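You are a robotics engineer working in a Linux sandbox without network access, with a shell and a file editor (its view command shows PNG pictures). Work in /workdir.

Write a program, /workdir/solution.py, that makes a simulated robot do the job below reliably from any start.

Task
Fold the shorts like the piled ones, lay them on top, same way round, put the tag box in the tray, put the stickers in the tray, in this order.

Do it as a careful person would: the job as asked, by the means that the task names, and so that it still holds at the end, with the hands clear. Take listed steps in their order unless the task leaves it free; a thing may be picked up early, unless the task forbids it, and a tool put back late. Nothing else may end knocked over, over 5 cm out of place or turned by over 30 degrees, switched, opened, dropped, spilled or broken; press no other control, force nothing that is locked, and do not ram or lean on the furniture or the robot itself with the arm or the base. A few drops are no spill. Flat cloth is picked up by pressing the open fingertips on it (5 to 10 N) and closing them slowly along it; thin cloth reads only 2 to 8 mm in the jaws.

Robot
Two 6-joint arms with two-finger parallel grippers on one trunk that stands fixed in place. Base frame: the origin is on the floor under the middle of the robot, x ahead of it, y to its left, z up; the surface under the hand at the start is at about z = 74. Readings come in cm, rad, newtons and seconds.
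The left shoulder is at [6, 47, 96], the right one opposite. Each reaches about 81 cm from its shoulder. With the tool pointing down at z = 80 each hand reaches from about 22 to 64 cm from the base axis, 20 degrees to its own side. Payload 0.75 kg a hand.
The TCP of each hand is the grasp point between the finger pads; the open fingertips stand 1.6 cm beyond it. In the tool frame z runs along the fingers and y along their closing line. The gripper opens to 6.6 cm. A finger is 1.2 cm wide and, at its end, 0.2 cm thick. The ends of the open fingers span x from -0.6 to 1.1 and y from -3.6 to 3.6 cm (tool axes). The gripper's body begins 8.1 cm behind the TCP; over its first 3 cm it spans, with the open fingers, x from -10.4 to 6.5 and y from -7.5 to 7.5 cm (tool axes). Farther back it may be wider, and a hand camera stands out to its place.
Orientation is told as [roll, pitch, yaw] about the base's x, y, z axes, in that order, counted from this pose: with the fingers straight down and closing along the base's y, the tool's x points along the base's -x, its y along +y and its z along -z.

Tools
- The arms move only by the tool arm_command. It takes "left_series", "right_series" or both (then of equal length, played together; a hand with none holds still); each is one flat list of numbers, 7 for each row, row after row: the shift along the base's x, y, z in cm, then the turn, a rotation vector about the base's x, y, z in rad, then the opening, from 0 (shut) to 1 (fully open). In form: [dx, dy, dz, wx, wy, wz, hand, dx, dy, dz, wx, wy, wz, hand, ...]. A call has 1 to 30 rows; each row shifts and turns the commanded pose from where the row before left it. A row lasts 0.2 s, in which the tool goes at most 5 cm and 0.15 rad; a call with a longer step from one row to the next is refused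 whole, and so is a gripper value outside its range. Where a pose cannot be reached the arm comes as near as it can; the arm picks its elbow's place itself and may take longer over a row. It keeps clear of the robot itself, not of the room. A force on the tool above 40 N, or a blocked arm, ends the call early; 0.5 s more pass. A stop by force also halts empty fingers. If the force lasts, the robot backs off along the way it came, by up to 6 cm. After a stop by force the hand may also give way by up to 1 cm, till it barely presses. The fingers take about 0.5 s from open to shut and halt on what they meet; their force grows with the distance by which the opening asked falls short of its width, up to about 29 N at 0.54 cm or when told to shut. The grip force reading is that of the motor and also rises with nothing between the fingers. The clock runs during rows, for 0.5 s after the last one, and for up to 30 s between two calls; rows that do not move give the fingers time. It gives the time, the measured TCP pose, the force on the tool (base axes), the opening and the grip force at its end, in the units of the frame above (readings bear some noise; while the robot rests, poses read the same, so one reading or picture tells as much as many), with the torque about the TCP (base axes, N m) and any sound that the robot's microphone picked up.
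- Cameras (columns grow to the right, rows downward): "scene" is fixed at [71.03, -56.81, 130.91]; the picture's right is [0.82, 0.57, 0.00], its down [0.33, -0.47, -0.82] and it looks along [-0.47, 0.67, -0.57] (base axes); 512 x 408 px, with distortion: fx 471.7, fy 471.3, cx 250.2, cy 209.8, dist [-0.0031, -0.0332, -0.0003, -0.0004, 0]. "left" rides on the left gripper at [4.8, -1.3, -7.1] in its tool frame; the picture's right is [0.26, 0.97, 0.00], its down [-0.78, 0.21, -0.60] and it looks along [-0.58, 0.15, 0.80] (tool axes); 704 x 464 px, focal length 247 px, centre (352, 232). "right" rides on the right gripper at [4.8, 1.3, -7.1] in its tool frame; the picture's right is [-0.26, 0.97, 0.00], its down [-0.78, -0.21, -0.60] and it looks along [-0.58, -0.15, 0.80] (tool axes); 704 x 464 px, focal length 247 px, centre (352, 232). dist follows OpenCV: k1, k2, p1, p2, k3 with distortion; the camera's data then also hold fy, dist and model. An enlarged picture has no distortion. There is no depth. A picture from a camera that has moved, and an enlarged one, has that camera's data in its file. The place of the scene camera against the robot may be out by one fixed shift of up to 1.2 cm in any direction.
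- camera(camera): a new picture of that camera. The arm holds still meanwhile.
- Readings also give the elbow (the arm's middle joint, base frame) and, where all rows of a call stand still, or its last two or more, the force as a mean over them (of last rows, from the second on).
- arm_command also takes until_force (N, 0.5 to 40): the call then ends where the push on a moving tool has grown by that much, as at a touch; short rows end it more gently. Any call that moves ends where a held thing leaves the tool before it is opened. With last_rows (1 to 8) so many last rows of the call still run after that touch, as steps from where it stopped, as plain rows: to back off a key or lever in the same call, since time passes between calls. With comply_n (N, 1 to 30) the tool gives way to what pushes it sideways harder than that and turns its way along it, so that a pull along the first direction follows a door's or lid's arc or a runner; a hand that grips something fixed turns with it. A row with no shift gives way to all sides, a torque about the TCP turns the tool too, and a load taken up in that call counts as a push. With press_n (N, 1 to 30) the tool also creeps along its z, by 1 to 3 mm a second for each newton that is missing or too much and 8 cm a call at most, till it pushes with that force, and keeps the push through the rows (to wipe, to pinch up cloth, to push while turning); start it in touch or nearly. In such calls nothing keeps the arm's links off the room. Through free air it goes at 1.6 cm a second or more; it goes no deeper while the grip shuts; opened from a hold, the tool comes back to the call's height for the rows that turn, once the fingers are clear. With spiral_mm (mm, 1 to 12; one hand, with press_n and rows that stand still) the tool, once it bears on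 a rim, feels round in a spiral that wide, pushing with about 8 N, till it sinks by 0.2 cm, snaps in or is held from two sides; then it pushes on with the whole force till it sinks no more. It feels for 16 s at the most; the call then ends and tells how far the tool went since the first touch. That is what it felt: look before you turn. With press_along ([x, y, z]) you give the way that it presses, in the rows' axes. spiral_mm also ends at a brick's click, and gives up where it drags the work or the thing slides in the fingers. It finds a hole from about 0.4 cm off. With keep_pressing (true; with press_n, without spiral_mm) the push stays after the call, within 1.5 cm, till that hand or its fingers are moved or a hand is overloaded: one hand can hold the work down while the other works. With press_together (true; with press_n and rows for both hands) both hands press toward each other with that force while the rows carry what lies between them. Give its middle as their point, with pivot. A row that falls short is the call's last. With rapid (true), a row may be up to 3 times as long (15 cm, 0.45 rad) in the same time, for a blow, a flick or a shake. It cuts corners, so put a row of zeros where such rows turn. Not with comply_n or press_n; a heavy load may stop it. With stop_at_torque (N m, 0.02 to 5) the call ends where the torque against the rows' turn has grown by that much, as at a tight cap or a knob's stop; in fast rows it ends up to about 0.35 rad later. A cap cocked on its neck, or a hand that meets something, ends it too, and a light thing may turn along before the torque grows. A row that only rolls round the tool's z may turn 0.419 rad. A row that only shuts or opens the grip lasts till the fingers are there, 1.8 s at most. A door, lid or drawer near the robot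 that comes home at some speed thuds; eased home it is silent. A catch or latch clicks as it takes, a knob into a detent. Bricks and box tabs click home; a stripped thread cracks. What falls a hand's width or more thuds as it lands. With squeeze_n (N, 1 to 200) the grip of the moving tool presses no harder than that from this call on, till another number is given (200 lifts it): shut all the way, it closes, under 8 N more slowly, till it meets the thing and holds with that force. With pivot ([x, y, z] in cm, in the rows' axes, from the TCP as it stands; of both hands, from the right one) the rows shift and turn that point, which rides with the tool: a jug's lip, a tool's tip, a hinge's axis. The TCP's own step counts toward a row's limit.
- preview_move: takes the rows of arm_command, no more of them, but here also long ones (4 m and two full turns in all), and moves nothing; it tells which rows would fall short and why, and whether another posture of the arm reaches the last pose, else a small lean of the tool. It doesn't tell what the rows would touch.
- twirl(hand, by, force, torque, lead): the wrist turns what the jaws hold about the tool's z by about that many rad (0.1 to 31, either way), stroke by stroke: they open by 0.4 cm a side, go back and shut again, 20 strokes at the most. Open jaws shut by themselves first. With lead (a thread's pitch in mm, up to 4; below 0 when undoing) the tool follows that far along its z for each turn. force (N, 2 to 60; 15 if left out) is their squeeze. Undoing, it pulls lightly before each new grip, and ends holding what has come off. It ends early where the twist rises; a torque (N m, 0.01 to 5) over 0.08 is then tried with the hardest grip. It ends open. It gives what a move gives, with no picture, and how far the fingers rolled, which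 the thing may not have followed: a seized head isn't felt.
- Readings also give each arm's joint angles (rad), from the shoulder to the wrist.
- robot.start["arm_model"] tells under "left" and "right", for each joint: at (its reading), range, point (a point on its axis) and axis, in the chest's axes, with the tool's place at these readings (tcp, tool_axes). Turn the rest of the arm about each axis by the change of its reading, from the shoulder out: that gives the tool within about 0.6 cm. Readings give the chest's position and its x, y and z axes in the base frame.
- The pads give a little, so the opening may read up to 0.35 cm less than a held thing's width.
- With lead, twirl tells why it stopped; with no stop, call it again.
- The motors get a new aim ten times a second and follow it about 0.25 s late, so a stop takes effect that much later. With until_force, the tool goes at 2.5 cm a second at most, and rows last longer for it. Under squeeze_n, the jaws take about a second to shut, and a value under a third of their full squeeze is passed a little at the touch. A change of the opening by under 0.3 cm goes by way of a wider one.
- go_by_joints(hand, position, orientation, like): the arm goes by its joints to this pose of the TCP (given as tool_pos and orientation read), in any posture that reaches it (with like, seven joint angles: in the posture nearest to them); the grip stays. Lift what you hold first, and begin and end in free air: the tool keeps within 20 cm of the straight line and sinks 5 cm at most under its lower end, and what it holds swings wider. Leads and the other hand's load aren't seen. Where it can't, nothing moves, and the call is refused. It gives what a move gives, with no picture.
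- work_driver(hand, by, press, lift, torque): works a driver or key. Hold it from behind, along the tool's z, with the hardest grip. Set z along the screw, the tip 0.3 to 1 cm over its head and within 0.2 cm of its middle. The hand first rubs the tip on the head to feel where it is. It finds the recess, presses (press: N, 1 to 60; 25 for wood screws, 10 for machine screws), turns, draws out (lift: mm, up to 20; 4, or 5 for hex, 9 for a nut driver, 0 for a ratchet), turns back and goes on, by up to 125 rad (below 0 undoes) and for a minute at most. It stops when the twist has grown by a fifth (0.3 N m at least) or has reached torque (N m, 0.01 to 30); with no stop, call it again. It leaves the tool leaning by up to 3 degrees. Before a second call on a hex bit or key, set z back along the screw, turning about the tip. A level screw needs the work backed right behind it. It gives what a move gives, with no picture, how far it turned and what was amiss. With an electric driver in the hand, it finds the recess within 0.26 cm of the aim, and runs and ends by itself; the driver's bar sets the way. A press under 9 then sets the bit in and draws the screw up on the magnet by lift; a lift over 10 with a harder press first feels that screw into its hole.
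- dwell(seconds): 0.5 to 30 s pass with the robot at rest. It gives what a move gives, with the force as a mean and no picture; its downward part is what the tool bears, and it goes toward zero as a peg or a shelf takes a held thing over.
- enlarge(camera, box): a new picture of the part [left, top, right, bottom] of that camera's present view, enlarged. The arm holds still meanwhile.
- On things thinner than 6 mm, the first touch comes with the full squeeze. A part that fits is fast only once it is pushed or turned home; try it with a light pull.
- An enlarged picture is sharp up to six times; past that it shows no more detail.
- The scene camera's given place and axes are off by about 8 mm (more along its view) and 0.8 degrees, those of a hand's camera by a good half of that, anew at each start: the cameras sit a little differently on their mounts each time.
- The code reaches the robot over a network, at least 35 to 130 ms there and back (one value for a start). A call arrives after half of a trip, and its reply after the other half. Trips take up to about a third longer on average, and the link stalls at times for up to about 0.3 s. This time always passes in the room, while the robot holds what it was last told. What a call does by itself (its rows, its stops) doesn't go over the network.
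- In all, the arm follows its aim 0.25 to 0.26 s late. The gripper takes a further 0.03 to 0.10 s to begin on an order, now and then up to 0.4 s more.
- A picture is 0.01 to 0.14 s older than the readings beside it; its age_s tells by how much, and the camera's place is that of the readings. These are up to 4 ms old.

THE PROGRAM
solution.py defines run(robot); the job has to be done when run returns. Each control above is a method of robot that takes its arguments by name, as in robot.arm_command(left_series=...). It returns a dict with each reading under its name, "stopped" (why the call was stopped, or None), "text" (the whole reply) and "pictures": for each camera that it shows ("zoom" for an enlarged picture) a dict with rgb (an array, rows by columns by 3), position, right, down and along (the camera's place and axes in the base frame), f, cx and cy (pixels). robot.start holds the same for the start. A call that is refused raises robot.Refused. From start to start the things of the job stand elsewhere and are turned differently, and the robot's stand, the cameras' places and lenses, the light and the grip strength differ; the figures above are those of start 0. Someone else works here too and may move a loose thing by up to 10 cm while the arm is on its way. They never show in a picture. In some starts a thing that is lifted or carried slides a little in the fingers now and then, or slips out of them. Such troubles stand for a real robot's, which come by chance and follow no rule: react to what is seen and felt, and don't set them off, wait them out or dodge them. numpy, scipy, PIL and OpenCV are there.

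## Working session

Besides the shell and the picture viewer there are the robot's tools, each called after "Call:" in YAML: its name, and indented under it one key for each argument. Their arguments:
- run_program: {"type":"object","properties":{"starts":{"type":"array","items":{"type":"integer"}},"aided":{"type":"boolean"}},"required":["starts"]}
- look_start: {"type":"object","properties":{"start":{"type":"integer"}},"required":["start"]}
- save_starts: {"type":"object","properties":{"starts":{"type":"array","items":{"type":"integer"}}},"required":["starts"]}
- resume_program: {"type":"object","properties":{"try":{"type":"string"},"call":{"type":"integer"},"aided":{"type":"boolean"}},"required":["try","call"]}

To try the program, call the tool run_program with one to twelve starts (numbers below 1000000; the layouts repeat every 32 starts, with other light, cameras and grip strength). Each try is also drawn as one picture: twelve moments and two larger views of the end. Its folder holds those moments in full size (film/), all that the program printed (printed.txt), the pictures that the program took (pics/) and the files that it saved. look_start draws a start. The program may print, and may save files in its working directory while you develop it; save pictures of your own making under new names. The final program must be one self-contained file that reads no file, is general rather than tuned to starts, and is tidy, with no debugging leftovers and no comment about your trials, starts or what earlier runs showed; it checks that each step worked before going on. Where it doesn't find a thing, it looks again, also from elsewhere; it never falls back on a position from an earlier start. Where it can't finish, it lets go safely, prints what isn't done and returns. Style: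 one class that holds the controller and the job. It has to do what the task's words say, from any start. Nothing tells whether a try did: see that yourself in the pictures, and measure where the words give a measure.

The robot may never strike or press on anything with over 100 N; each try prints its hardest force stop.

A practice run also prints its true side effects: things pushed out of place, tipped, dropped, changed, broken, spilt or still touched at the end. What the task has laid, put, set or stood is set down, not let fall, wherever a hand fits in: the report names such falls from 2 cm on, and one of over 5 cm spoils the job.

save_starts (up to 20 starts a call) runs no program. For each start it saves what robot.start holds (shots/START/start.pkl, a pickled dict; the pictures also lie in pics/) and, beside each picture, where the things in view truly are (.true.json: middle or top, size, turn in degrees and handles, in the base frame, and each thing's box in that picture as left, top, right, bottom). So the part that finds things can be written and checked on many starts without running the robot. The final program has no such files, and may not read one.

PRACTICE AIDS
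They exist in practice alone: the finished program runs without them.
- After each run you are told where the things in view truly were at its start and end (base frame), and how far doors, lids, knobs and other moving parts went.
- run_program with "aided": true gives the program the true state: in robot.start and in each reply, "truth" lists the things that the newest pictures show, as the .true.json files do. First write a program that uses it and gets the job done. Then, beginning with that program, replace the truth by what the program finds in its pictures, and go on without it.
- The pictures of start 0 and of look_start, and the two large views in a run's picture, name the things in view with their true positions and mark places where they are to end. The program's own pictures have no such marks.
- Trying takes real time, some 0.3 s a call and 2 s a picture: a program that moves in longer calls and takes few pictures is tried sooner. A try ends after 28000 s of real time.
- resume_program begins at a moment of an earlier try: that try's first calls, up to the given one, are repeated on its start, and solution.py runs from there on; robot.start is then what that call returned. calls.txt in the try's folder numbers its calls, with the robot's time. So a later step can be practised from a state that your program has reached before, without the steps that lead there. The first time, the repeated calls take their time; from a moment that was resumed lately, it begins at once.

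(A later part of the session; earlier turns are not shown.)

View /workdir/view/t.png

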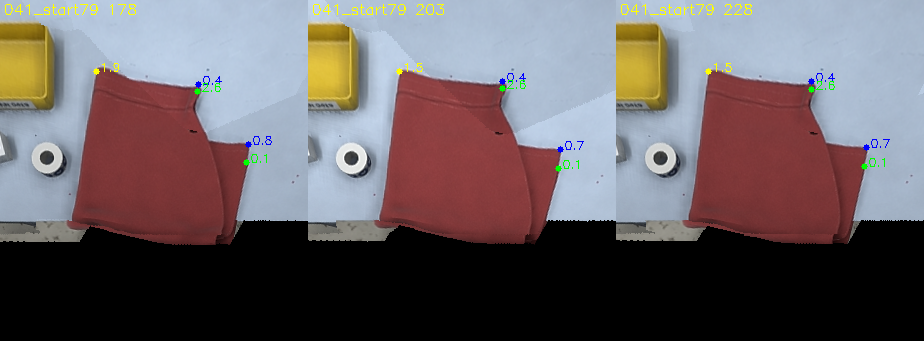

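```bash
cd /workdir && ls && wc -l src/*.py && cat src/a_core.py
```

```text
astat.py
base.py
bstat.py
cal.py
cal2.py
cal3.py
cal4.py
cal5.py
calA.pkl
chk.py
defl.py
det1.py
det2.py
det3.py
dev.py
dstat.py
e1.py
e2.py
e3.py
e4.py
e5.py
e6.py
e7.py
e8.py
e9.py
ends.py
final_040.py
final_candidate.py
halves.py
hs.py
last.py
lastv.py
lib.py
mk.py
mk2.py
mk3.py
mont.py
off.py
one.sh
outline.npy
pics
piles.pkl
pv.py
rep.py
runs
shots
solution.py
src
src_v27
src_v36
src_v38
src_v40
stages.py
start0
sumfold.py
t1.py
t2.py
tile.py
tk.pkl
tk.py
tk2.py
tk3.py
una.py
ust.py
view
x1.py
x2.py
x3.py
x4.py
x5.py
x6.py
x7.py
yfit.py
  310 src/a_core.py
  163 src/b_vision.py
   73 src/c_survey.py
  197 src/d_fold.py
   85 src/e_stack.py
  186 src/f_tray.py
    4 src/z_end.py
 1018 total
"""Fold the shorts like the piled ones, stack them, then put the tag box and stickers in the tray.

Lengths are in cm and angles in degrees unless noted. Hand poses are those of the fingertips.
"""
import cv2
import numpy as np
from scipy import ndimage, optimize
from scipy.spatial import cKDTree
from scipy.spatial.transform import Rotation

HANDS = ("left", "right")
UP = np.array([0.0, 0.0, 1.0])
TIP = 1.6                       # fingertips beyond the TCP
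FULL_WIDTH = 6.6                # jaws wide open
ROW_LIMITS = (4.9, 0.147)       # longest shift and turn (rad) of a row
NEAREST = 27.0                  # least x at which a low hand is clear of the robot's bench
HIDDEN, BARE, CLOTH, TRAY = range(4)  # pixel labels
CELL = 0.25                     # side of a cell of the top view
MAP_X = np.arange(0, 110, CELL)
MAP_Y = np.arange(-125, 75, CELL)
# Spread of an arm's unknown errors: six joint zeros, its base's place, its camera's turn and place.
ERROR_SPREAD = np.r_[np.radians([0.8, 0.6, 0.6, 3, 1.5, 3]), [0.5] * 3, np.radians([0.4] * 3), [0.15] * 3]
SIZES = {"tag box": (7.0, 4.5, 2.8), "stickers": (5.4, 5.4, 2.6)}
TRAY_RIM, TRAY_FLOOR = 4.0, 0.4


def attitude(yaw=0.0, lean=0.0):
    """Fingers down, closing across the direction `yaw` and leaning toward it."""
    return Rotation.from_euler("ZY", [yaw, -lean], degrees=True)


def pointing(turn):
    return turn.apply(-UP)


def heading(yaw):
    return np.array([np.cos(np.radians(yaw)), np.sin(np.radians(yaw))])


def bearing(vector):
    return float(np.degrees(np.arctan2(vector[1], vector[0])))


def wrap(angle, period=360):
    return (angle + period / 2) % period - period / 2


def place(pose, points):
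    """Table coordinates of points given in the plane frame pose = (x, y, yaw)."""
    return np.asarray(points, float) @ np.array([heading(pose[2]), heading(pose[2] + 90)]) + pose[:2]


def relative(pose, points):
    """The inverse of place."""
    return (np.asarray(points, float) - pose[:2]) @ np.array([heading(pose[2]), heading(pose[2] + 90)]).T


def farthest(points, direction):
    return points[np.argmax(points @ direction)]


def centroid(outline):
    moments = cv2.moments(outline.astype(np.float32))
    return np.array([moments["m10"], moments["m01"]]) / moments["m00"]


def normals(outline, span=3):
    """Outward normals of a counter-clockwise outline."""
    along = np.roll(outline, -span, 0) - np.roll(outline, span, 0)
    return along[:, ::-1] * [1, -1] / (np.linalg.norm(along, axis=1, keepdims=True) + 1e-9)


class FoldingJob:
    """The controller of both arms, the vision and the steps of the job."""

    def __init__(self, robot):
        self.robot = robot
        self.reply = robot.start
        self.table = 74.0
        self.errors = {hand: np.zeros(len(ERROR_SPREAD)) for hand in HANDS}
        self.shoulder, self.aim, self.goal, self.opening = {}, {}, {}, {}
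        for hand in HANDS:
            model = robot.start["arm_model"][hand]
            joints = np.array([model["point"][i] for i in (1, 3, 5)] + [model["tcp"]])
            self.shoulder[hand] = joints[0] + robot.start["chest position"]
            self.upper_arm, self.forearm, self.wrist_length = np.linalg.norm(np.diff(joints, axis=0), axis=1)
            self.opening[hand] = min(1.0, robot.start[hand + "_gripper_width"] / FULL_WIDTH)
            self.take_up(hand)

    # ------------------------------------------------------------------ kinematics

    def posture(self, hand, tcp, turn):
        """The places of the elbow and the wrist for a pose of the TCP."""
        wrist = tcp - self.wrist_length * pointing(turn)
        span = wrist - self.shoulder[hand]
        length = np.linalg.norm(span)
        cosine = (self.upper_arm ** 2 + length ** 2 - self.forearm ** 2) / (2 * self.upper_arm * length)
        rise = np.arcsin(span[2] / length) + np.arccos(min(cosine, 1.0))
        upper = np.r_[heading(bearing(span)) * np.cos(rise), np.sin(rise)]
        return self.shoulder[hand] + self.upper_arm * upper, wrist

    def reaches(self, hand, tip, turn):
        """Whether the pose leaves the shoulder, elbow and wrist joints some room."""
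        high = tip[2] > self.table + 30
        tcp, turn = self.corrected(hand, tip - TIP * pointing(turn), turn, -1)
        elbow, wrist = self.posture(hand, tcp, turn)
        return (np.linalg.norm(wrist - self.shoulder[hand]) < self.upper_arm + self.forearm - (2.5 if high else 0.8)
                and elbow[2] - self.shoulder[hand][2] > self.upper_arm * np.sin(0.21)
                and (wrist - elbow) @ pointing(turn) > self.forearm * np.cos(2.1))

    def outward(self, hand, point):
        return bearing(np.asarray(point[:2]) - self.shoulder[hand][:2])

    def distance(self, hand, point):
        return np.linalg.norm(np.asarray(point[:2]) - self.shoulder[hand][:2])

    def tilts(self, hand, point):
        """Ever larger turns that lean the fingers away from the shoulder."""
        axis = np.r_[heading(self.outward(hand, point) - 90), 0]
        return (Rotation.from_rotvec(np.radians(lean) * axis) for lean in range(75))

    def leaned(self, hand, tip, turn):
        """The attitude, leaned as far as reaching the place needs."""
        for tilt in self.tilts(hand, tip):
            if self.reaches(hand, tip, tilt * turn):
                return tilt * turn
        raise RuntimeError(f"the {hand} hand cannot reach {np.round(tip)}")

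    def level_pose(self, hand, tip, yaw, least=0):
        """The yaw nearest to a given one, and the least lean, to press on a place with both fingertips."""
        outward = self.outward(hand, tip)
        sign = 1 if abs(wrap(yaw - outward)) < 90 else -1
        for turned in yaw + np.linspace(0, wrap(outward - yaw, 180), 16):
            for lean in range(least, 48):
                if self.reaches(hand, tip - 0.8 * UP, attitude(turned, sign * lean)):
                    return turned, sign * lean
        raise RuntimeError(f"the {hand} hand cannot press at {np.round(tip)}")

    def spot(self, hand, xy, height, yaw, least=0):
        tip = np.r_[xy, self.table + height]
        return tip, attitude(*self.level_pose(hand, tip, yaw, least))

    def sensitivity(self, hand, tcp, turn, point, camera=False):
        """How each of the arm's errors turns (rows 0-2) and shifts (rows 3-5) a point of the hand."""
        elbow, wrist = self.posture(hand, tcp, turn)
        shoulder, fingers = self.shoulder[hand], pointing(turn)
        across = np.r_[heading(bearing(wrist - shoulder) + 90), 0]
        forearm = (wrist - elbow) / np.linalg.norm(wrist - elbow)
        bend = np.cross(forearm, fingers)
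        axes = np.array([UP, across, across, forearm, bend / np.linalg.norm(bend), fingers])
        matrix = np.zeros((6, len(ERROR_SPREAD)))
        matrix[:3, :6] = axes.T
        matrix[3:, :6] = np.cross(axes, point - np.array([shoulder, shoulder, elbow, wrist, wrist, wrist])).T
        matrix[3:, 6:9] = np.eye(3)
        if camera:
            matrix[:3, 9:12] = matrix[3:, 12:] = turn.as_matrix()
        return matrix

    def corrected(self, hand, tcp, turn, sign=1):
        """The true pose for a pose as the arm reads it; with sign -1 the other way round."""
        error = sign * self.sensitivity(hand, tcp, turn, tcp) @ self.errors[hand]
        return tcp + error[3:], Rotation.from_rotvec(error[:3]) * turn

    def reading(self, hand):
        return (np.array(self.reply[hand + "_tool_pos"], float),
                Rotation.from_euler("xyz", self.reply[hand + "_orientation"]))

    def pose(self, hand):
        tcp, turn = self.corrected(hand, *self.reading(hand))
        return tcp + TIP * pointing(turn), turn

    def width(self, hand):
        return self.reply[hand + "_gripper_width"]

    # ------------------------------------------------------------------ motion

    def take_up(self, hand):
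        """Go on from where the hand has got to."""
        self.aim[hand] = self.reading(hand)
        self.goal[hand] = self.pose(hand)

    def rows(self, hand, waypoints, step=4.0, opening=None):
        """Rows (tip, attitude, opening) from the present goal through waypoints (tip, attitude)."""
        track = []
        for (start, start_turn), (end, end_turn) in zip([self.goal[hand], *waypoints], waypoints):
            swing = (end_turn * start_turn.inv()).as_rotvec()
            count = int(max(np.linalg.norm(end - start) / step, np.linalg.norm(swing) / 0.12)) + 1
            for part in np.arange(1, count + 1) / count:
                tip = start + (end - start) * part
                track.append((tip, self.leaned(hand, tip, Rotation.from_rotvec(swing * part) * start_turn),
                              self.opening[hand] if opening is None else opening))
        return track

    def step_to(self, hand, tip, turn):
        """The pose to command for a true pose, and the shift and turn from the present command."""
        aim = self.corrected(hand, tip - TIP * pointing(turn), turn, -1)
        return aim, np.r_[aim[0] - self.aim[hand][0], (aim[1] * self.aim[hand][1].inv()).as_rotvec()]

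    def play(self, tracks, **options):
        """Send the rows of one or both hands; False if they did not all run."""
        series = {hand + "_series": [] for hand in tracks}
        total = 0
        for index in range(max(len(track) for track in tracks.values())):
            steps = {}
            for hand, track in tracks.items():
                tip, turn, self.opening[hand] = track[min(index, len(track) - 1)]
                self.goal[hand] = tip, turn
                self.aim[hand], steps[hand] = self.step_to(hand, tip, turn)
            parts = int(np.max(np.linalg.norm(np.reshape([*steps.values()], (-1, 2, 3)), axis=2) / ROW_LIMITS)) + 1
            total += parts
            for hand, step in steps.items():
                series[hand + "_series"] += np.r_[step / parts, self.opening[hand]].tolist() * parts
        for first in range(0, total, 30):
            self.reply = self.robot.arm_command(
                **{name: numbers[7 * first:7 * (first + 30)] for name, numbers in series.items()}, **options)
            if self.reply["stopped"] or "out of reach" in self.reply["text"]:
                for hand in tracks:
                    self.take_up(hand)
                return False
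        if "press_n" in options:
            for hand in tracks:
                self.aim[hand][0][2] = self.reading(hand)[0][2]
                self.goal[hand] = np.r_[self.goal[hand][0][:2], self.pose(hand)[0][2]], self.goal[hand][1]
        return True

    def possible(self, hand, tip, turn):
        """Whether the robot would take up the pose, its own body considered."""
        row = np.r_[self.step_to(hand, tip, self.leaned(hand, tip, turn))[1], self.opening[hand]].tolist()
        return "fall short" not in self.robot.preview_move(**{hand + "_series": row})["text"]

    def move(self, hand, *waypoints, step=4.0, opening=None, **options):
        return self.play({hand: self.rows(hand, waypoints, step, opening)}, **options)

    def hold(self, hands, count, opening=None, **options):
        """Rows that stand still, to press or to work the fingers."""
        return self.play({hand: [(*self.goal[hand], self.opening[hand] if opening is None else opening)] * count
                          for hand in hands}, **options)

    def settle(self, *hands):
        """Steer out what the soft joints have fallen short by."""
        for _ in range(3):
            off = []
            for hand in hands:
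                (tip, turn), (goal_tip, goal_turn) = self.pose(hand), self.goal[hand]
                shift = np.clip(tip - goal_tip, -2, 2)
                swing = np.clip((turn * goal_turn.inv()).as_rotvec(), -0.07, 0.07)
                if np.linalg.norm(shift) > 0.35 or np.linalg.norm(swing) > 0.03:
                    aim, aim_turn = self.aim[hand]
                    self.aim[hand] = aim + 0.8 * shift, Rotation.from_rotvec(0.6 * swing) * aim_turn
                    off.append(hand)
            if not off:
                return
            self.hold(off, 1)

    def travel(self, hand, tip, turn, opening=None):
        """Go through free air, passing well above everything on the table."""
        start, start_turn = self.goal[hand]
        clear = self.table + 13
        waypoints = [(np.r_[start[:2], clear], start_turn)] if start[2] < clear else []
        if tip[2] < clear:
            waypoints.append((np.r_[tip[:2], clear], turn))
        if not self.move(hand, *waypoints, (tip, turn), opening=opening):
            self.move(hand, (np.r_[tip[:2], max(tip[2], clear)], turn), (tip, turn), opening=opening)

    def press(self, hands, force):
        """Press the fingertips down until they sink no more."""
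        for count in (10, 5, 5, 5, 5, 5):
            before = [self.pose(hand)[0][2] for hand in hands]
            self.hold(hands, count, press_n=force, press_along=[0, 0, -1])
            if all(z - self.pose(hand)[0][2] < 0.1 for hand, z in zip(hands, before)):
                return

    def touch_down(self, spots, opening, force):
        """Set the open fingertips of each hand on its spot (tip, attitude) and press."""
        for hand, (tip, turn) in spots.items():
            self.travel(hand, tip + 2 * UP, turn, opening)
        self.settle(*spots)
        self.press(list(spots), force)

    def gripping(self, *hands):
        return all(self.opening[hand] == 0 and self.width(hand) > 0.1 for hand in hands)

    def pinch(self, spots, opening, force):
        """Gather the cloth under each hand between its fingers; a hand that misses tries again."""
        for extra in (0, 1, 2):
            self.touch_down(spots, min(1, opening + 0.15 * extra), force + extra)
            for _ in range(3):
                closing = {hand: [(*self.goal[hand], self.opening[hand] * part) for part in (0.75, 0.5, 0.25, 0, 0)]
                           for hand in spots}
                if self.play(closing, press_n=force + extra, press_along=[0, 0, -1]):
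                    break
                self.opening.update({hand: np.clip(self.width(hand) / FULL_WIDTH, 0, 1) for hand in spots})
                self.press(list(spots), force + extra)
            self.hold(spots, 2, opening=0)
            spots = {hand: spot for hand, spot in spots.items() if not self.gripping(hand)}
            if not spots:
                return
            self.let_go(spots)
        raise RuntimeError("the fingers got no hold of the cloth")

    def let_go(self, hands, opening=0.6, back=3.0):
        """Open, draw back along the fingers and rise."""
        self.hold(hands, 2, opening=opening)
        tracks = {}
        for hand in hands:
            tip, turn = self.goal[hand]
            free = tip - back * pointing(turn)
            tracks[hand] = self.rows(hand, [(free, turn), (free + 7 * UP, turn)], step=2)
        self.play(tracks)
```

```bash
cd /workdir && cat src/d_fold.py
```

```text
    # ------------------------------------------------------------------ folding

    def observe(self, point, height):
        """Look at a point of the shorts' frame for their outline, where it lies free on the table."""
        centre = place(self.lie, point)
        outline = self.cloth_near(self.watch(centre), height, centre)
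        free = (np.abs(relative(self.pile, outline)) > self.pile_size / 2 + 2.5).any(1)
        if self.lie[0] < self.first_lie[0] - 1:
            free &= outline[:, 0] > self.first_lie[0] + 2
        if free.sum() < 100:
            raise RuntimeError("the shorts are not in sight")
        return outline[free]

    def shove(self, way, turn, force):
        """Take the pressing right hand, and the cloth under it, a given way over the table."""
        wanted = self.pose("right")[0][:2] + way
        for _ in range(3):
            lacking = np.r_[wanted - self.pose("right")[0][:2], 0]
            if np.linalg.norm(lacking) < 0.3:
                return
            self.move("right", (self.goal["right"][0] + lacking, turn), step=1.5, press_n=force, press_along=[0, 0, -1])

    def slide(self, target, point, height, force=4, lead=0.0):
        """Press on a point of the shorts' frame and draw them whole to a pose, turning `lead` beyond it."""
        ends = [np.r_[place(frame, point), self.table + height] for frame in (self.lie, target)]
        outward = self.outward("right", max(ends, key=lambda tip: self.distance("right", tip)))
        yaws = outward + np.array([-0.5, 0.5]) * wrap(target[2] + lead - self.lie[2])
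        lean = max(self.level_pose("right", tip, yaw)[1] for tip, yaw in zip(ends, yaws))
        self.touch_down({"right": (ends[0], attitude(yaws[0], lean))}, 1, force)
        self.shove((ends[1] - ends[0])[:2], attitude(yaws[1], lean), force)
        self.let_go(["right"], 1, back=0)
        self.lie = target

    def turn_over(self, corner, yaw, end, crease, arc):
        """Pinch a corner, carry it over a crease of that direction and lay it down; False if it slipped."""
        start = np.r_[corner, self.table + 0.5]
        yaw, lean = self.level_pose("right", start, yaw)
        self.pinch({"right": (start, attitude(yaw, lean))}, 0.65, 6)
        start, turn = self.goal["right"]
        end, end_turn = self.spot("right", end, 2, 2 * crease - yaw)
        swing = (end_turn * turn.inv()).as_rotvec()
        way = [(start + (end - start) * (1 - np.cos(angle)) / 2 + np.array(arc) * np.sin(angle),
                Rotation.from_rotvec(swing * angle / np.pi) * turn) for angle in np.linspace(0, np.pi, 21)[1:]]
        self.move("right", *way, step=3)
        self.settle("right")
        return self.gripping("right")

    def stroke(self, way, rise=0.0):
        """Half open the right hand and lay the pinched cloth flat with the trailing finger."""
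        self.hold(["right"], 2, opening=0.5)
        tip, turn = self.goal["right"]
        self.move("right", (tip + np.r_[way, rise], turn), step=1)

    def bring_waist_near(self, corner):
        """Slide the flat shorts toward the robot till the right hand reaches that corner."""
        target = self.lie.copy()
        while self.distance("right", place(target, corner)) > 70.5:
            target[0] -= 0.5
        if target[0] < self.lie[0] - 0.6:
            self.slide(target, [0.56 * self.length, 0], 0.4)
        self.lie = self.register(self.shape, self.observe([0.6 * self.length, 0], 0.5), self.lie)[0]

    def find_right_half(self):
        """Follow the shorts by their lower half; gives the outline in their frame."""
        outline = self.observe([0.55 * self.length, -5], 0.5)
        own = relative(self.lie, outline)
        lower = (own[:, 1] < -8) & ((own[:, 0] < self.length - 8) | (own[:, 1] > 5 - self.waist_width))
        self.lie = self.register(self.shape, outline[lower], self.lie)[0]
        return relative(self.lie, outline)

    def fold_waist(self):
        """Lay the left end of the waistband on the right one."""
        corner = [self.length - 2.5, self.waist_width - 1.2]
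        for _ in range(3):
            self.bring_waist_near(corner)
            end = place(self.lie, [self.length - 0.5, 1.9 - self.waist_width])
            self.turn_over(place(self.lie, corner), self.lie[2] + 25, end, self.lie[2], (-2, 0, 14))
            self.let_go(["right"])
            own = self.find_right_half()
            self.loose_corner = farthest(own, [0, 1])
            if own[own[:, 0] > self.length - 4, 1].max() < 5:
                return
        raise RuntimeError("the waistband did not stay folded")

    def make_room_for_leg(self):
        """Draw the hem back onto the table and away from the pile, keeping the loose corner in reach."""
        for lacking in np.linspace(0, 1, 9):
            target = np.r_[max(self.first_lie[0] + 2 - 4 * lacking, NEAREST), self.first_lie[1] + 5 - 2.5 * lacking, 0]
            if self.distance("right", place(target, self.loose_corner)) < 72:
                break
        self.slide(target, [0.6 * self.length, -7], 1)
        self.loose_corner = farthest(self.find_right_half(), [0, 1])

    def find_half(self):
        """Follow the shorts once folded lengthwise; gives how far their outline sticks out."""
        outline = self.observe(centroid(self.half_shape), 1.2)
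        self.lie, misses = self.register(self.half_shape, outline, self.lie)
        return misses.max()

    def fold_leg(self):
        """Lay the left leg on the right one."""
        self.make_room_for_leg()
        end_edge = bearing([self.length, self.hem_width - self.waist_width])
        for _ in range(3):
            edge = bearing([self.length, -self.waist_width] - self.loose_corner)
            corner = place(self.lie, place(np.r_[self.loose_corner, edge], [0.8, -1.2]))
            if self.turn_over(corner, 15, place(self.lie, [1.2, -self.hem_width - 1.2]),
                              self.lie[2] + (edge + end_edge) / 2, (0, 0, 14)):
                self.stroke(2.8 * heading(self.lie[2] - 120))
            self.let_go(["right"], 0.5)
            if self.find_half() < 4:
                return
            self.loose_corner = farthest(self.find_right_half(), [0, 1])
            if self.loose_corner[1] < 8:
                break
        raise RuntimeError("the legs do not lie on each other")

    def tuck_points(self):
        """Where the hands take the cross fold, which leaves the top as long as the pile."""
        line = self.length - self.pile_size[0] + 0.35 - 0.05 * np.clip(self.lie[1], -10, 5)
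        edge = self.half_shape[np.abs(self.half_shape[:, 0] - line) < 1, 1].min()
        return [line + 0.3, -5], [line - 0.3, edge + 5]

    def bring_between_hands(self):
        """Slide the half-folded shorts to where both hands reach the cross fold."""
        target = np.r_[self.first_lie[0] + 2, min(self.first_lie[1] + self.hem_width - 2, 5), 0]
        while self.distance("left", place(target, self.tuck_points()[0])) > 69:
            target[0] -= 0.5
        for _ in range(3):
            self.slide(target, centroid(self.half_shape) + [1.2, 0], 1)
            self.find_half()
            if max(map(self.distance, HANDS, place(self.lie, self.tuck_points()))) < 71.5:
                return
        raise RuntimeError("the shorts did not come within reach of both hands")

    def carry_fold(self, spots, *way):
        """Take both hands from their spots through steps (ahead, up); False if one lost the cloth."""
        shifts = [np.r_[ahead * heading(self.lie[2]), up] for ahead, up in way]
        self.play({hand: [(tip + shift, self.leaned(hand, tip + shift, turn), 0) for shift in shifts]
                   for hand, (tip, turn) in spots.items()})
        return self.gripping(*HANDS)

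    def tuck_legs(self):
        """Lift the shorts by the cross fold till the legs hang, then lay the top down over them."""
        for _ in range(3):
            self.bring_between_hands()
            spots = {hand: self.spot(hand, place(self.lie, point), 1, self.lie[2] + yaw, 20)
                     for hand, point, yaw in zip(HANDS, self.tuck_points(), (-90, 90))}
            self.pinch(spots, 1, 8)
            end = max(self.first_lie[0], NEAREST) + 1 - spots["left"][0][0]
            top = end + 29
            while top > end + 22 and self.distance("left", spots["left"][0] + [top, 0, 0]) > 74:
                top -= 0.5
            way = np.vstack([np.linspace((0, 0), (top, 25), 18)[1:], np.linspace((top, 25), (top - 3, 18.5), 5)[1:],
                             np.linspace((top - 3, 18.5), (end, 1.5), 19)[1:]])
            if self.carry_fold(spots, *way[:4]):
                break
            self.carry_fold(spots, *way[2::-1])
            self.let_go(HANDS, 0.7)
            self.park("left")
            self.find_half()
        else:
            raise RuntimeError("the cross fold slipped from the fingers")
        if not self.carry_fold(spots, *way[4:]):
            self.carry_fold(spots, way[-1])
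        self.let_go(HANDS, 0.7)
        self.park("left")
        middle = (spots["left"][0] + spots["right"][0])[:2] / 2
        self.lie = np.r_[middle + (end + self.pile_size[0] / 2) * heading(self.lie[2]), self.lie[2]]
        self.measure_packet()

    def measure_packet(self):
        """The folded shorts' frame is the one in which the pile's outline fits theirs."""
        outline = self.observe([0, 0], 1.5)
        self.lie = self.register(self.pile_shape, outline, self.boxed(outline)[0])[0]
        self.packet_shape = relative(self.lie, outline)
        if np.abs(np.ptp(self.packet_shape, axis=0) - self.pile_size).max() > 6:
            raise RuntimeError("the shorts did not fold to the size of the piled ones")

    def spread_packet(self, by):
        """Hold the waistband down and slide the legs' uncovered corner away from it, so that the cross fold turns."""
        waist = self.packet_shape.max(0) - [4.2, 3.5]
        corner = farthest(self.packet_shape, [0.5, -1]) + [-3.5, 3.5]
        target = self.lie.copy()
        while self.distance("left", place(target, waist)) > 70.5:
            target[:2] += [-0.4, 0.1]
        if target[0] < self.lie[0] - 1:
            self.slide(target, self.balance_point(), 1.2, 6)
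            self.measure_packet()
        points = place(self.lie, [waist, corner])
        for hand, point in zip(HANDS, points):
            self.touch_down({hand: self.spot(hand, point, 1, self.outward(hand, point))}, 0.3, 4)
        self.shove(by * heading(bearing(points[1] - points[0])), self.goal["right"][1], 4)
        self.let_go(HANDS, 0.3, back=0)
        self.park("left")
        self.measure_packet()
```

```bash
cd /workdir && cat src/e_stack.py src/f_tray.py src/z_end.py
```

```text
    # ------------------------------------------------------------------ stacking

    def find_pile(self):
        """Look whether the pile still lies where it did."""
        outline = self.cloth_near(self.watch(self.pile[:2]), self.pile_height - 0.5, self.pile[:2])
        apart = (np.abs(relative(self.lie, outline)) > self.pile_size / 2 + 4).any(1)
        pose, misses = self.register(self.pile_shape, outline[apart], self.pile)
        if np.median(np.abs(misses)) > 1:
            raise RuntimeError("the pile was not found again")
        self.pile = pose

    def balance_point(self):
        """The point of the packet at which a pull does not turn it."""
        return centroid(self.packet_shape) + [-0.5, 0.6]

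    def shift_packet(self, ahead, aside):
        """Slide the packet to a place in the pile's frame, pressing as near to its middle as the hand reaches."""
        target = np.r_[place(self.pile, [ahead, aside]), self.pile[2]]
        middle = self.balance_point()
        lever = max(0, *(self.distance("right", place(pose, middle)) - 71.5 for pose in (self.lie, target)))
        lag = 0.08 * lever ** 2 * np.clip(relative(self.lie, target[:2])[1] / 30, -1, 1)
        self.slide(target, middle - lever * heading(self.outward("right", target) - target[2]), 1.2, 6, lag)
        self.lie = self.register(self.packet_shape, self.observe([0, 0], 1.5), target)[0]

    def bring_behind_pile(self):
        """Slide the packet round the pile and line it up with the pile's far edge."""
        ahead = self.pile_size[0] / 2 - self.packet_shape[:, 0].min() + 3
        self.shift_packet(ahead, self.pile_size[1] + 3)
        self.measure_packet()
        self.find_pile()
        for _ in range(3):
            self.shift_packet(ahead, 0)
            off = relative(self.pile, self.lie[:2]) - [ahead, 0]
            if np.abs(off).max() < 3 and abs(self.lie[2] - self.pile[2]) < 7:
                return
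        raise RuntimeError("the folded shorts could not be lined up with the pile")

    def fold_point(self, seat, inside):
        """The place by the cross fold from which a pull toward the seat runs through the balance point."""
        middle = self.balance_point()
        fold = self.packet_shape[np.abs(self.packet_shape[:, 1] - middle[1]) < 2, 0].min()
        point = np.array([fold + inside, middle[1]])
        for _ in range(3):
            way = point - relative(seat, place(self.lie, point))
            point[1] = middle[1] + (point[0] - middle[0]) * way[1] / way[0]
        on_pile = relative(self.pile, place(self.lie, point))[0] < self.pile_size[0] / 2
        return np.r_[place(self.lie, point), self.table + 1.2 + on_pile * self.pile_height]

    def draw_packet(self, seat):
        """Lift the packet by its cross fold and draw it over the pile to its seat; False if it slipped."""
        far = self.distance("right", self.fold_point(seat, 0)) > 62
        start = self.fold_point(seat, 2.1 if far else 1.6)
        yaw, lean = self.level_pose("right", start, self.lie[2] - 90)
        self.pinch({"right": (start, attitude(yaw, lean))}, 0.9, 8)
        start = self.pose("right")[0][:2]
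        way = place(seat, relative(self.lie, start)) - start
        turn = attitude(seat[2] - 91 + 0.3 * (yaw + 90 - self.lie[2]), lean)
        high, low = self.table + self.pile_height + np.array([6.6, 1.8])
        for stretch in ([(0.03, high)], [(0.35, high), (0.6, low), (1, low)]):
            self.move("right", *((np.r_[start + part * way, level], turn) for part, level in stretch), step=1.2)
            self.settle("right")
            if not self.gripping("right"):
                self.lie[:2] += self.pose("right")[0][:2] - start
                return False
        return True

    def lay_on_pile(self):
        """Draw the packet onto the pile, stroke its raised fold down and look whether it lies flush."""
        seat = np.r_[place(self.pile, [1.0, 0.0]), self.pile[2]]
        for _ in range(3):
            if self.draw_packet(seat):
                break
            self.let_go(["right"])
        else:
            raise RuntimeError("the folded shorts slipped from the fingers")
        self.stroke(3.5 * heading(seat[2] + 180), 0.3)
        self.let_go(["right"], 0.8)
        if self.overhang().max() > 3:
            raise RuntimeError("the shorts do not lie flush with the pile")

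    def overhang(self):
        """How far cloth stands out beyond each of the pile's four sides."""
        own = relative(self.pile, self.cloth_near(self.watch(self.pile[:2]), self.pile_height + 1, self.pile[:2]))
        return np.array([own.max(0), -own.min(0)]) - self.pile_size / 2

    # ------------------------------------------------------------------ the tray

    @staticmethod
    def top_face(name, yaw, cell):
        """A picture of a thing's white top face: the box's rectangle or the roll's ring."""
        length, width, _ = SIZES[name]
        steps = np.arange(-round(4.5 / cell), round(4.5 / cell) + 1) * cell
        own = np.abs(relative(np.array([0, 0, yaw]), np.stack(np.meshgrid(steps, steps), -1)))
        if name == "tag box":
            inside = ([length / 2, width / 2] - own).min(-1)
        else:
            radius = np.linalg.norm(own, axis=-1)
            inside = np.minimum(width / 2 - radius, radius - 0.235 * width)
        return np.clip(0.5 + inside / (2 * cell), 0, 1).astype(np.float32)

    @staticmethod
    def edge_field(picture):
        """The strength of a picture's edges and their direction, whichever side is the brighter."""
        slopes = np.gradient(picture)
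        angle = 2 * np.arctan2(*slopes)
        return np.hypot(*slopes), np.array([np.cos(angle), np.sin(angle)])

    def spot_thing(self, view, name, around, reach, base=0.0):
        """The plane pose at which a thing's top face fits the view's edges best, and the fit (0 to 1)."""
        cell = CELL / 2
        steps = np.arange(-reach - 5, reach + 5, cell)
        cells = np.stack(np.broadcast_arrays(around[0] + steps[None], around[1] + steps[:, None],
                                             self.table + base + SIZES[name][2]), -1)
        pixels = np.clip(self.project(view, cells), -9, 9999).astype(np.float32)
        white = cv2.remap(view["smooth"].min(2), pixels, None, cv2.INTER_LINEAR, borderMode=cv2.BORDER_REPLICATE)
        pale = (view["labels"] <= BARE) & (view["smooth"].min(2) > 0.3 * white.max())
        pale = cv2.remap(pale.astype(np.float32), pixels, None, cv2.INTER_NEAREST)
        ink = cv2.morphologyEx(white, cv2.MORPH_BLACKHAT, np.ones((13, 13), np.uint8))
        ink = np.clip(ink / 10 - 0.5, 0, 1) * cv2.erode(cv2.dilate(pale, np.ones((7, 7))), np.ones((15, 15)))
        strength, seen = self.edge_field(cv2.GaussianBlur(white, (0, 0), 1))
        seen *= strength / (strength + 1.5)
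        within = np.linalg.norm(cells[..., :2] - around[:2], axis=-1) < reach
        best = (None, -1.0)
        for yaw in range(0, 180, 4 if name == "tag box" else 180):
            face = self.top_face(name, yaw, cell)
            strength, wanted = self.edge_field(face)
            fit = sum(cv2.filter2D(seen[i], -1, wanted[i] * strength / strength.sum()) for i in (0, 1))
            fit *= within * cv2.filter2D(pale, -1, face / face.sum())
            if name == "tag box":
                label = cv2.erode(face, np.ones((11, 11)))
                fit *= np.minimum(cv2.filter2D(ink, -1, label / label.sum()) / 0.08, 1)
            if fit.max() > best[1]:
                best = np.r_[cells.reshape(-1, 3)[fit.argmax(), :2], yaw], fit.max()
        return best

    def find_tray(self):
        """Find the tray from afar, then measure its rim from two sides."""
        beside = place(self.first_lie, [12, self.hem_width + 12])
        for shift in ((0, 0), (0, 18), (15, 0), (0, -18)):
            views = self.look("left", beside + shift, 28)
            found = [line for line in self.outlines(self.top_view(views, TRAY_RIM, TRAY))
                     if self.boxed(line)[1].max() < 25]
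            if found:
                centre = found[0].mean(0)
                views += self.look("left", centre + [3, 4], 20, -70)
                for line in self.outlines(self.top_view(views, TRAY_RIM, TRAY)):
                    if np.linalg.norm(line.mean(0) - centre) < 3:
                        self.tray, self.tray_size = self.boxed(line)
                        return
        raise RuntimeError("the tray was not found")

    def base_at(self, point):
        """The height of what a thing stands on at a place."""
        return TRAY_FLOOR if (np.abs(relative(self.tray, point[:2])) < self.tray_size / 2).all() else 0.0

    def find_thing(self, name):
        best = (None, 0.0)
        for ahead, aside, height, yaw in ((-17, 4, 30, 0), (-10, 20, 24, -60), (-17, -6, 20, 0), (-17, 14, 20, 0),
                                          (0, 12, 26, 0), (-3, -8, 26, -30)):
            for view in self.look("left", self.tray[:2] + [ahead, aside], height, yaw):
                best = max(best, self.spot_thing(view, name, self.tray[:2] + [-8, 2], 30), key=lambda found: found[1])
            if best[1] > 0.7:
                break
        if best[1] < 0.5:
            raise RuntimeError(f"the {name} was not found")
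        return best[0]

    def grip_yaw(self, name, pose, others):
        """Across the box; round the roll, where the fingers have the most room."""
        if name == "tag box":
            return wrap(pose[2] + 20, 180) - 20

        def room(yaw):
            fingers = place(np.r_[pose[:2], yaw], [[0, -4], [0, 4]])
            gaps = [np.linalg.norm(np.maximum(np.abs(relative(other, fingers)) - np.array(size[:2]) / 2, 0), axis=1)
                    for other, size in others]
            return min(np.min(gaps), 3) - abs(yaw) / 200

        return max(range(-90, 90, 10), key=room)

    def pick(self, name):
        """Centre the open fingers over the thing by sight, then grip it; False if that failed."""
        pose = self.find_thing(name)
        _, width, height = SIZES[name]
        base = self.base_at(pose)
        yaw = self.grip_yaw(name, pose, [(self.tray, self.tray_size)])
        self.travel("left", np.r_[pose[:2], self.table + 8], attitude(yaw), opening=1)
        for _ in range(3):
            seen, fit = self.spot_thing(self.snap("left"), name, pose, 4, base)
            if fit < 0.45:
                return False
            moved, pose = np.linalg.norm(seen[:2] - pose[:2]), seen
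            if name == "tag box":
                yaw += wrap(pose[2] - yaw, 180)
            if moved < 1:
                break
            self.move("left", (np.r_[pose[:2], self.table + 8], attitude(yaw)))
        grip = np.r_[pose[:2], self.table + base + 0.9]
        for tilt in (0, 5, 10, 15):
            turn = attitude(0, -tilt) * attitude(yaw)
            if self.possible("left", grip - 0.3 * UP, turn):
                break
        for tip in (grip + (height + 0.2) * UP, grip):
            self.move("left", (tip, turn), step=1.2)
            self.settle("left")
        self.hold(["left"], 7, opening=0, squeeze_n=20)
        return self.holds(name)

    def holds(self, name):
        return abs(self.width("left") - SIZES[name][1]) < 0.6

    def set_in_tray(self, name):
        """Carry the held thing just over the rim and stand it on the tray's floor; False if it slipped."""
        aside, yaw = (-2.7, 0) if name == "tag box" else (3.7, -90)
        start, turn = self.goal["left"]
        end, end_turn = place(self.tray, [0, aside]), attitude(self.tray[2] + yaw)
        level = self.table + TRAY_RIM + 2.7
        for tip, attitude_there in ((np.r_[start[:2], level], turn), (np.r_[end, level], end_turn),
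                                    (np.r_[end, self.table + 2.4], end_turn)):
            arrived = self.move("left", (tip, attitude_there), step=2)
            if not (arrived and self.holds(name)):
                return False
            self.settle("left")
        self.press(["left"], 2)
        return self.holds(name)

    def put_in_tray(self, name):
        for _ in range(4):
            self.find_tray()
            done = self.pick(name) and self.set_in_tray(name)
            spot = self.pose("left")[0]
            self.let_go(["left"], min(1, (SIZES[name][1] + 1.1) / FULL_WIDTH))
            if done:
                pose, fit = self.spot_thing(self.snap("left"), name, spot, 3, TRAY_FLOOR)
                if fit > 0.5 and self.base_at(pose):
                    return
        raise RuntimeError(f"the {name} could not be put in the tray")

    # ------------------------------------------------------------------ the job

    def fold(self):
        self.survey()
        self.fold_waist()
        self.fold_leg()
        self.tuck_legs()

    def stack(self):
        self.bring_behind_pile()
        self.lay_on_pile()
        self.park("right")

    def withdraw(self):
        """Set down whatever is still held and take both hands away."""
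        holding = [hand for hand in HANDS if self.gripping(hand)]
        if holding:
            self.press(holding, 3)
            self.let_go(holding, 1)
        for hand in HANDS:
            self.park(hand)

    def run(self):
        steps = [("fold the shorts", self.fold), ("lay them on the pile", self.stack),
                 ("put the tag box in the tray", lambda: self.put_in_tray("tag box")),
                 ("put the stickers in the tray", lambda: self.put_in_tray("stickers"))]
        try:
            while steps:
                steps[0][1]()
                steps.pop(0)
        except (RuntimeError, self.robot.Refused) as trouble:
            print(f"Stopped: {trouble}. Not done: {', '.join(name for name, _ in steps)}.")
        self.withdraw()


def run(robot):
    FoldingJob(robot).run()
```

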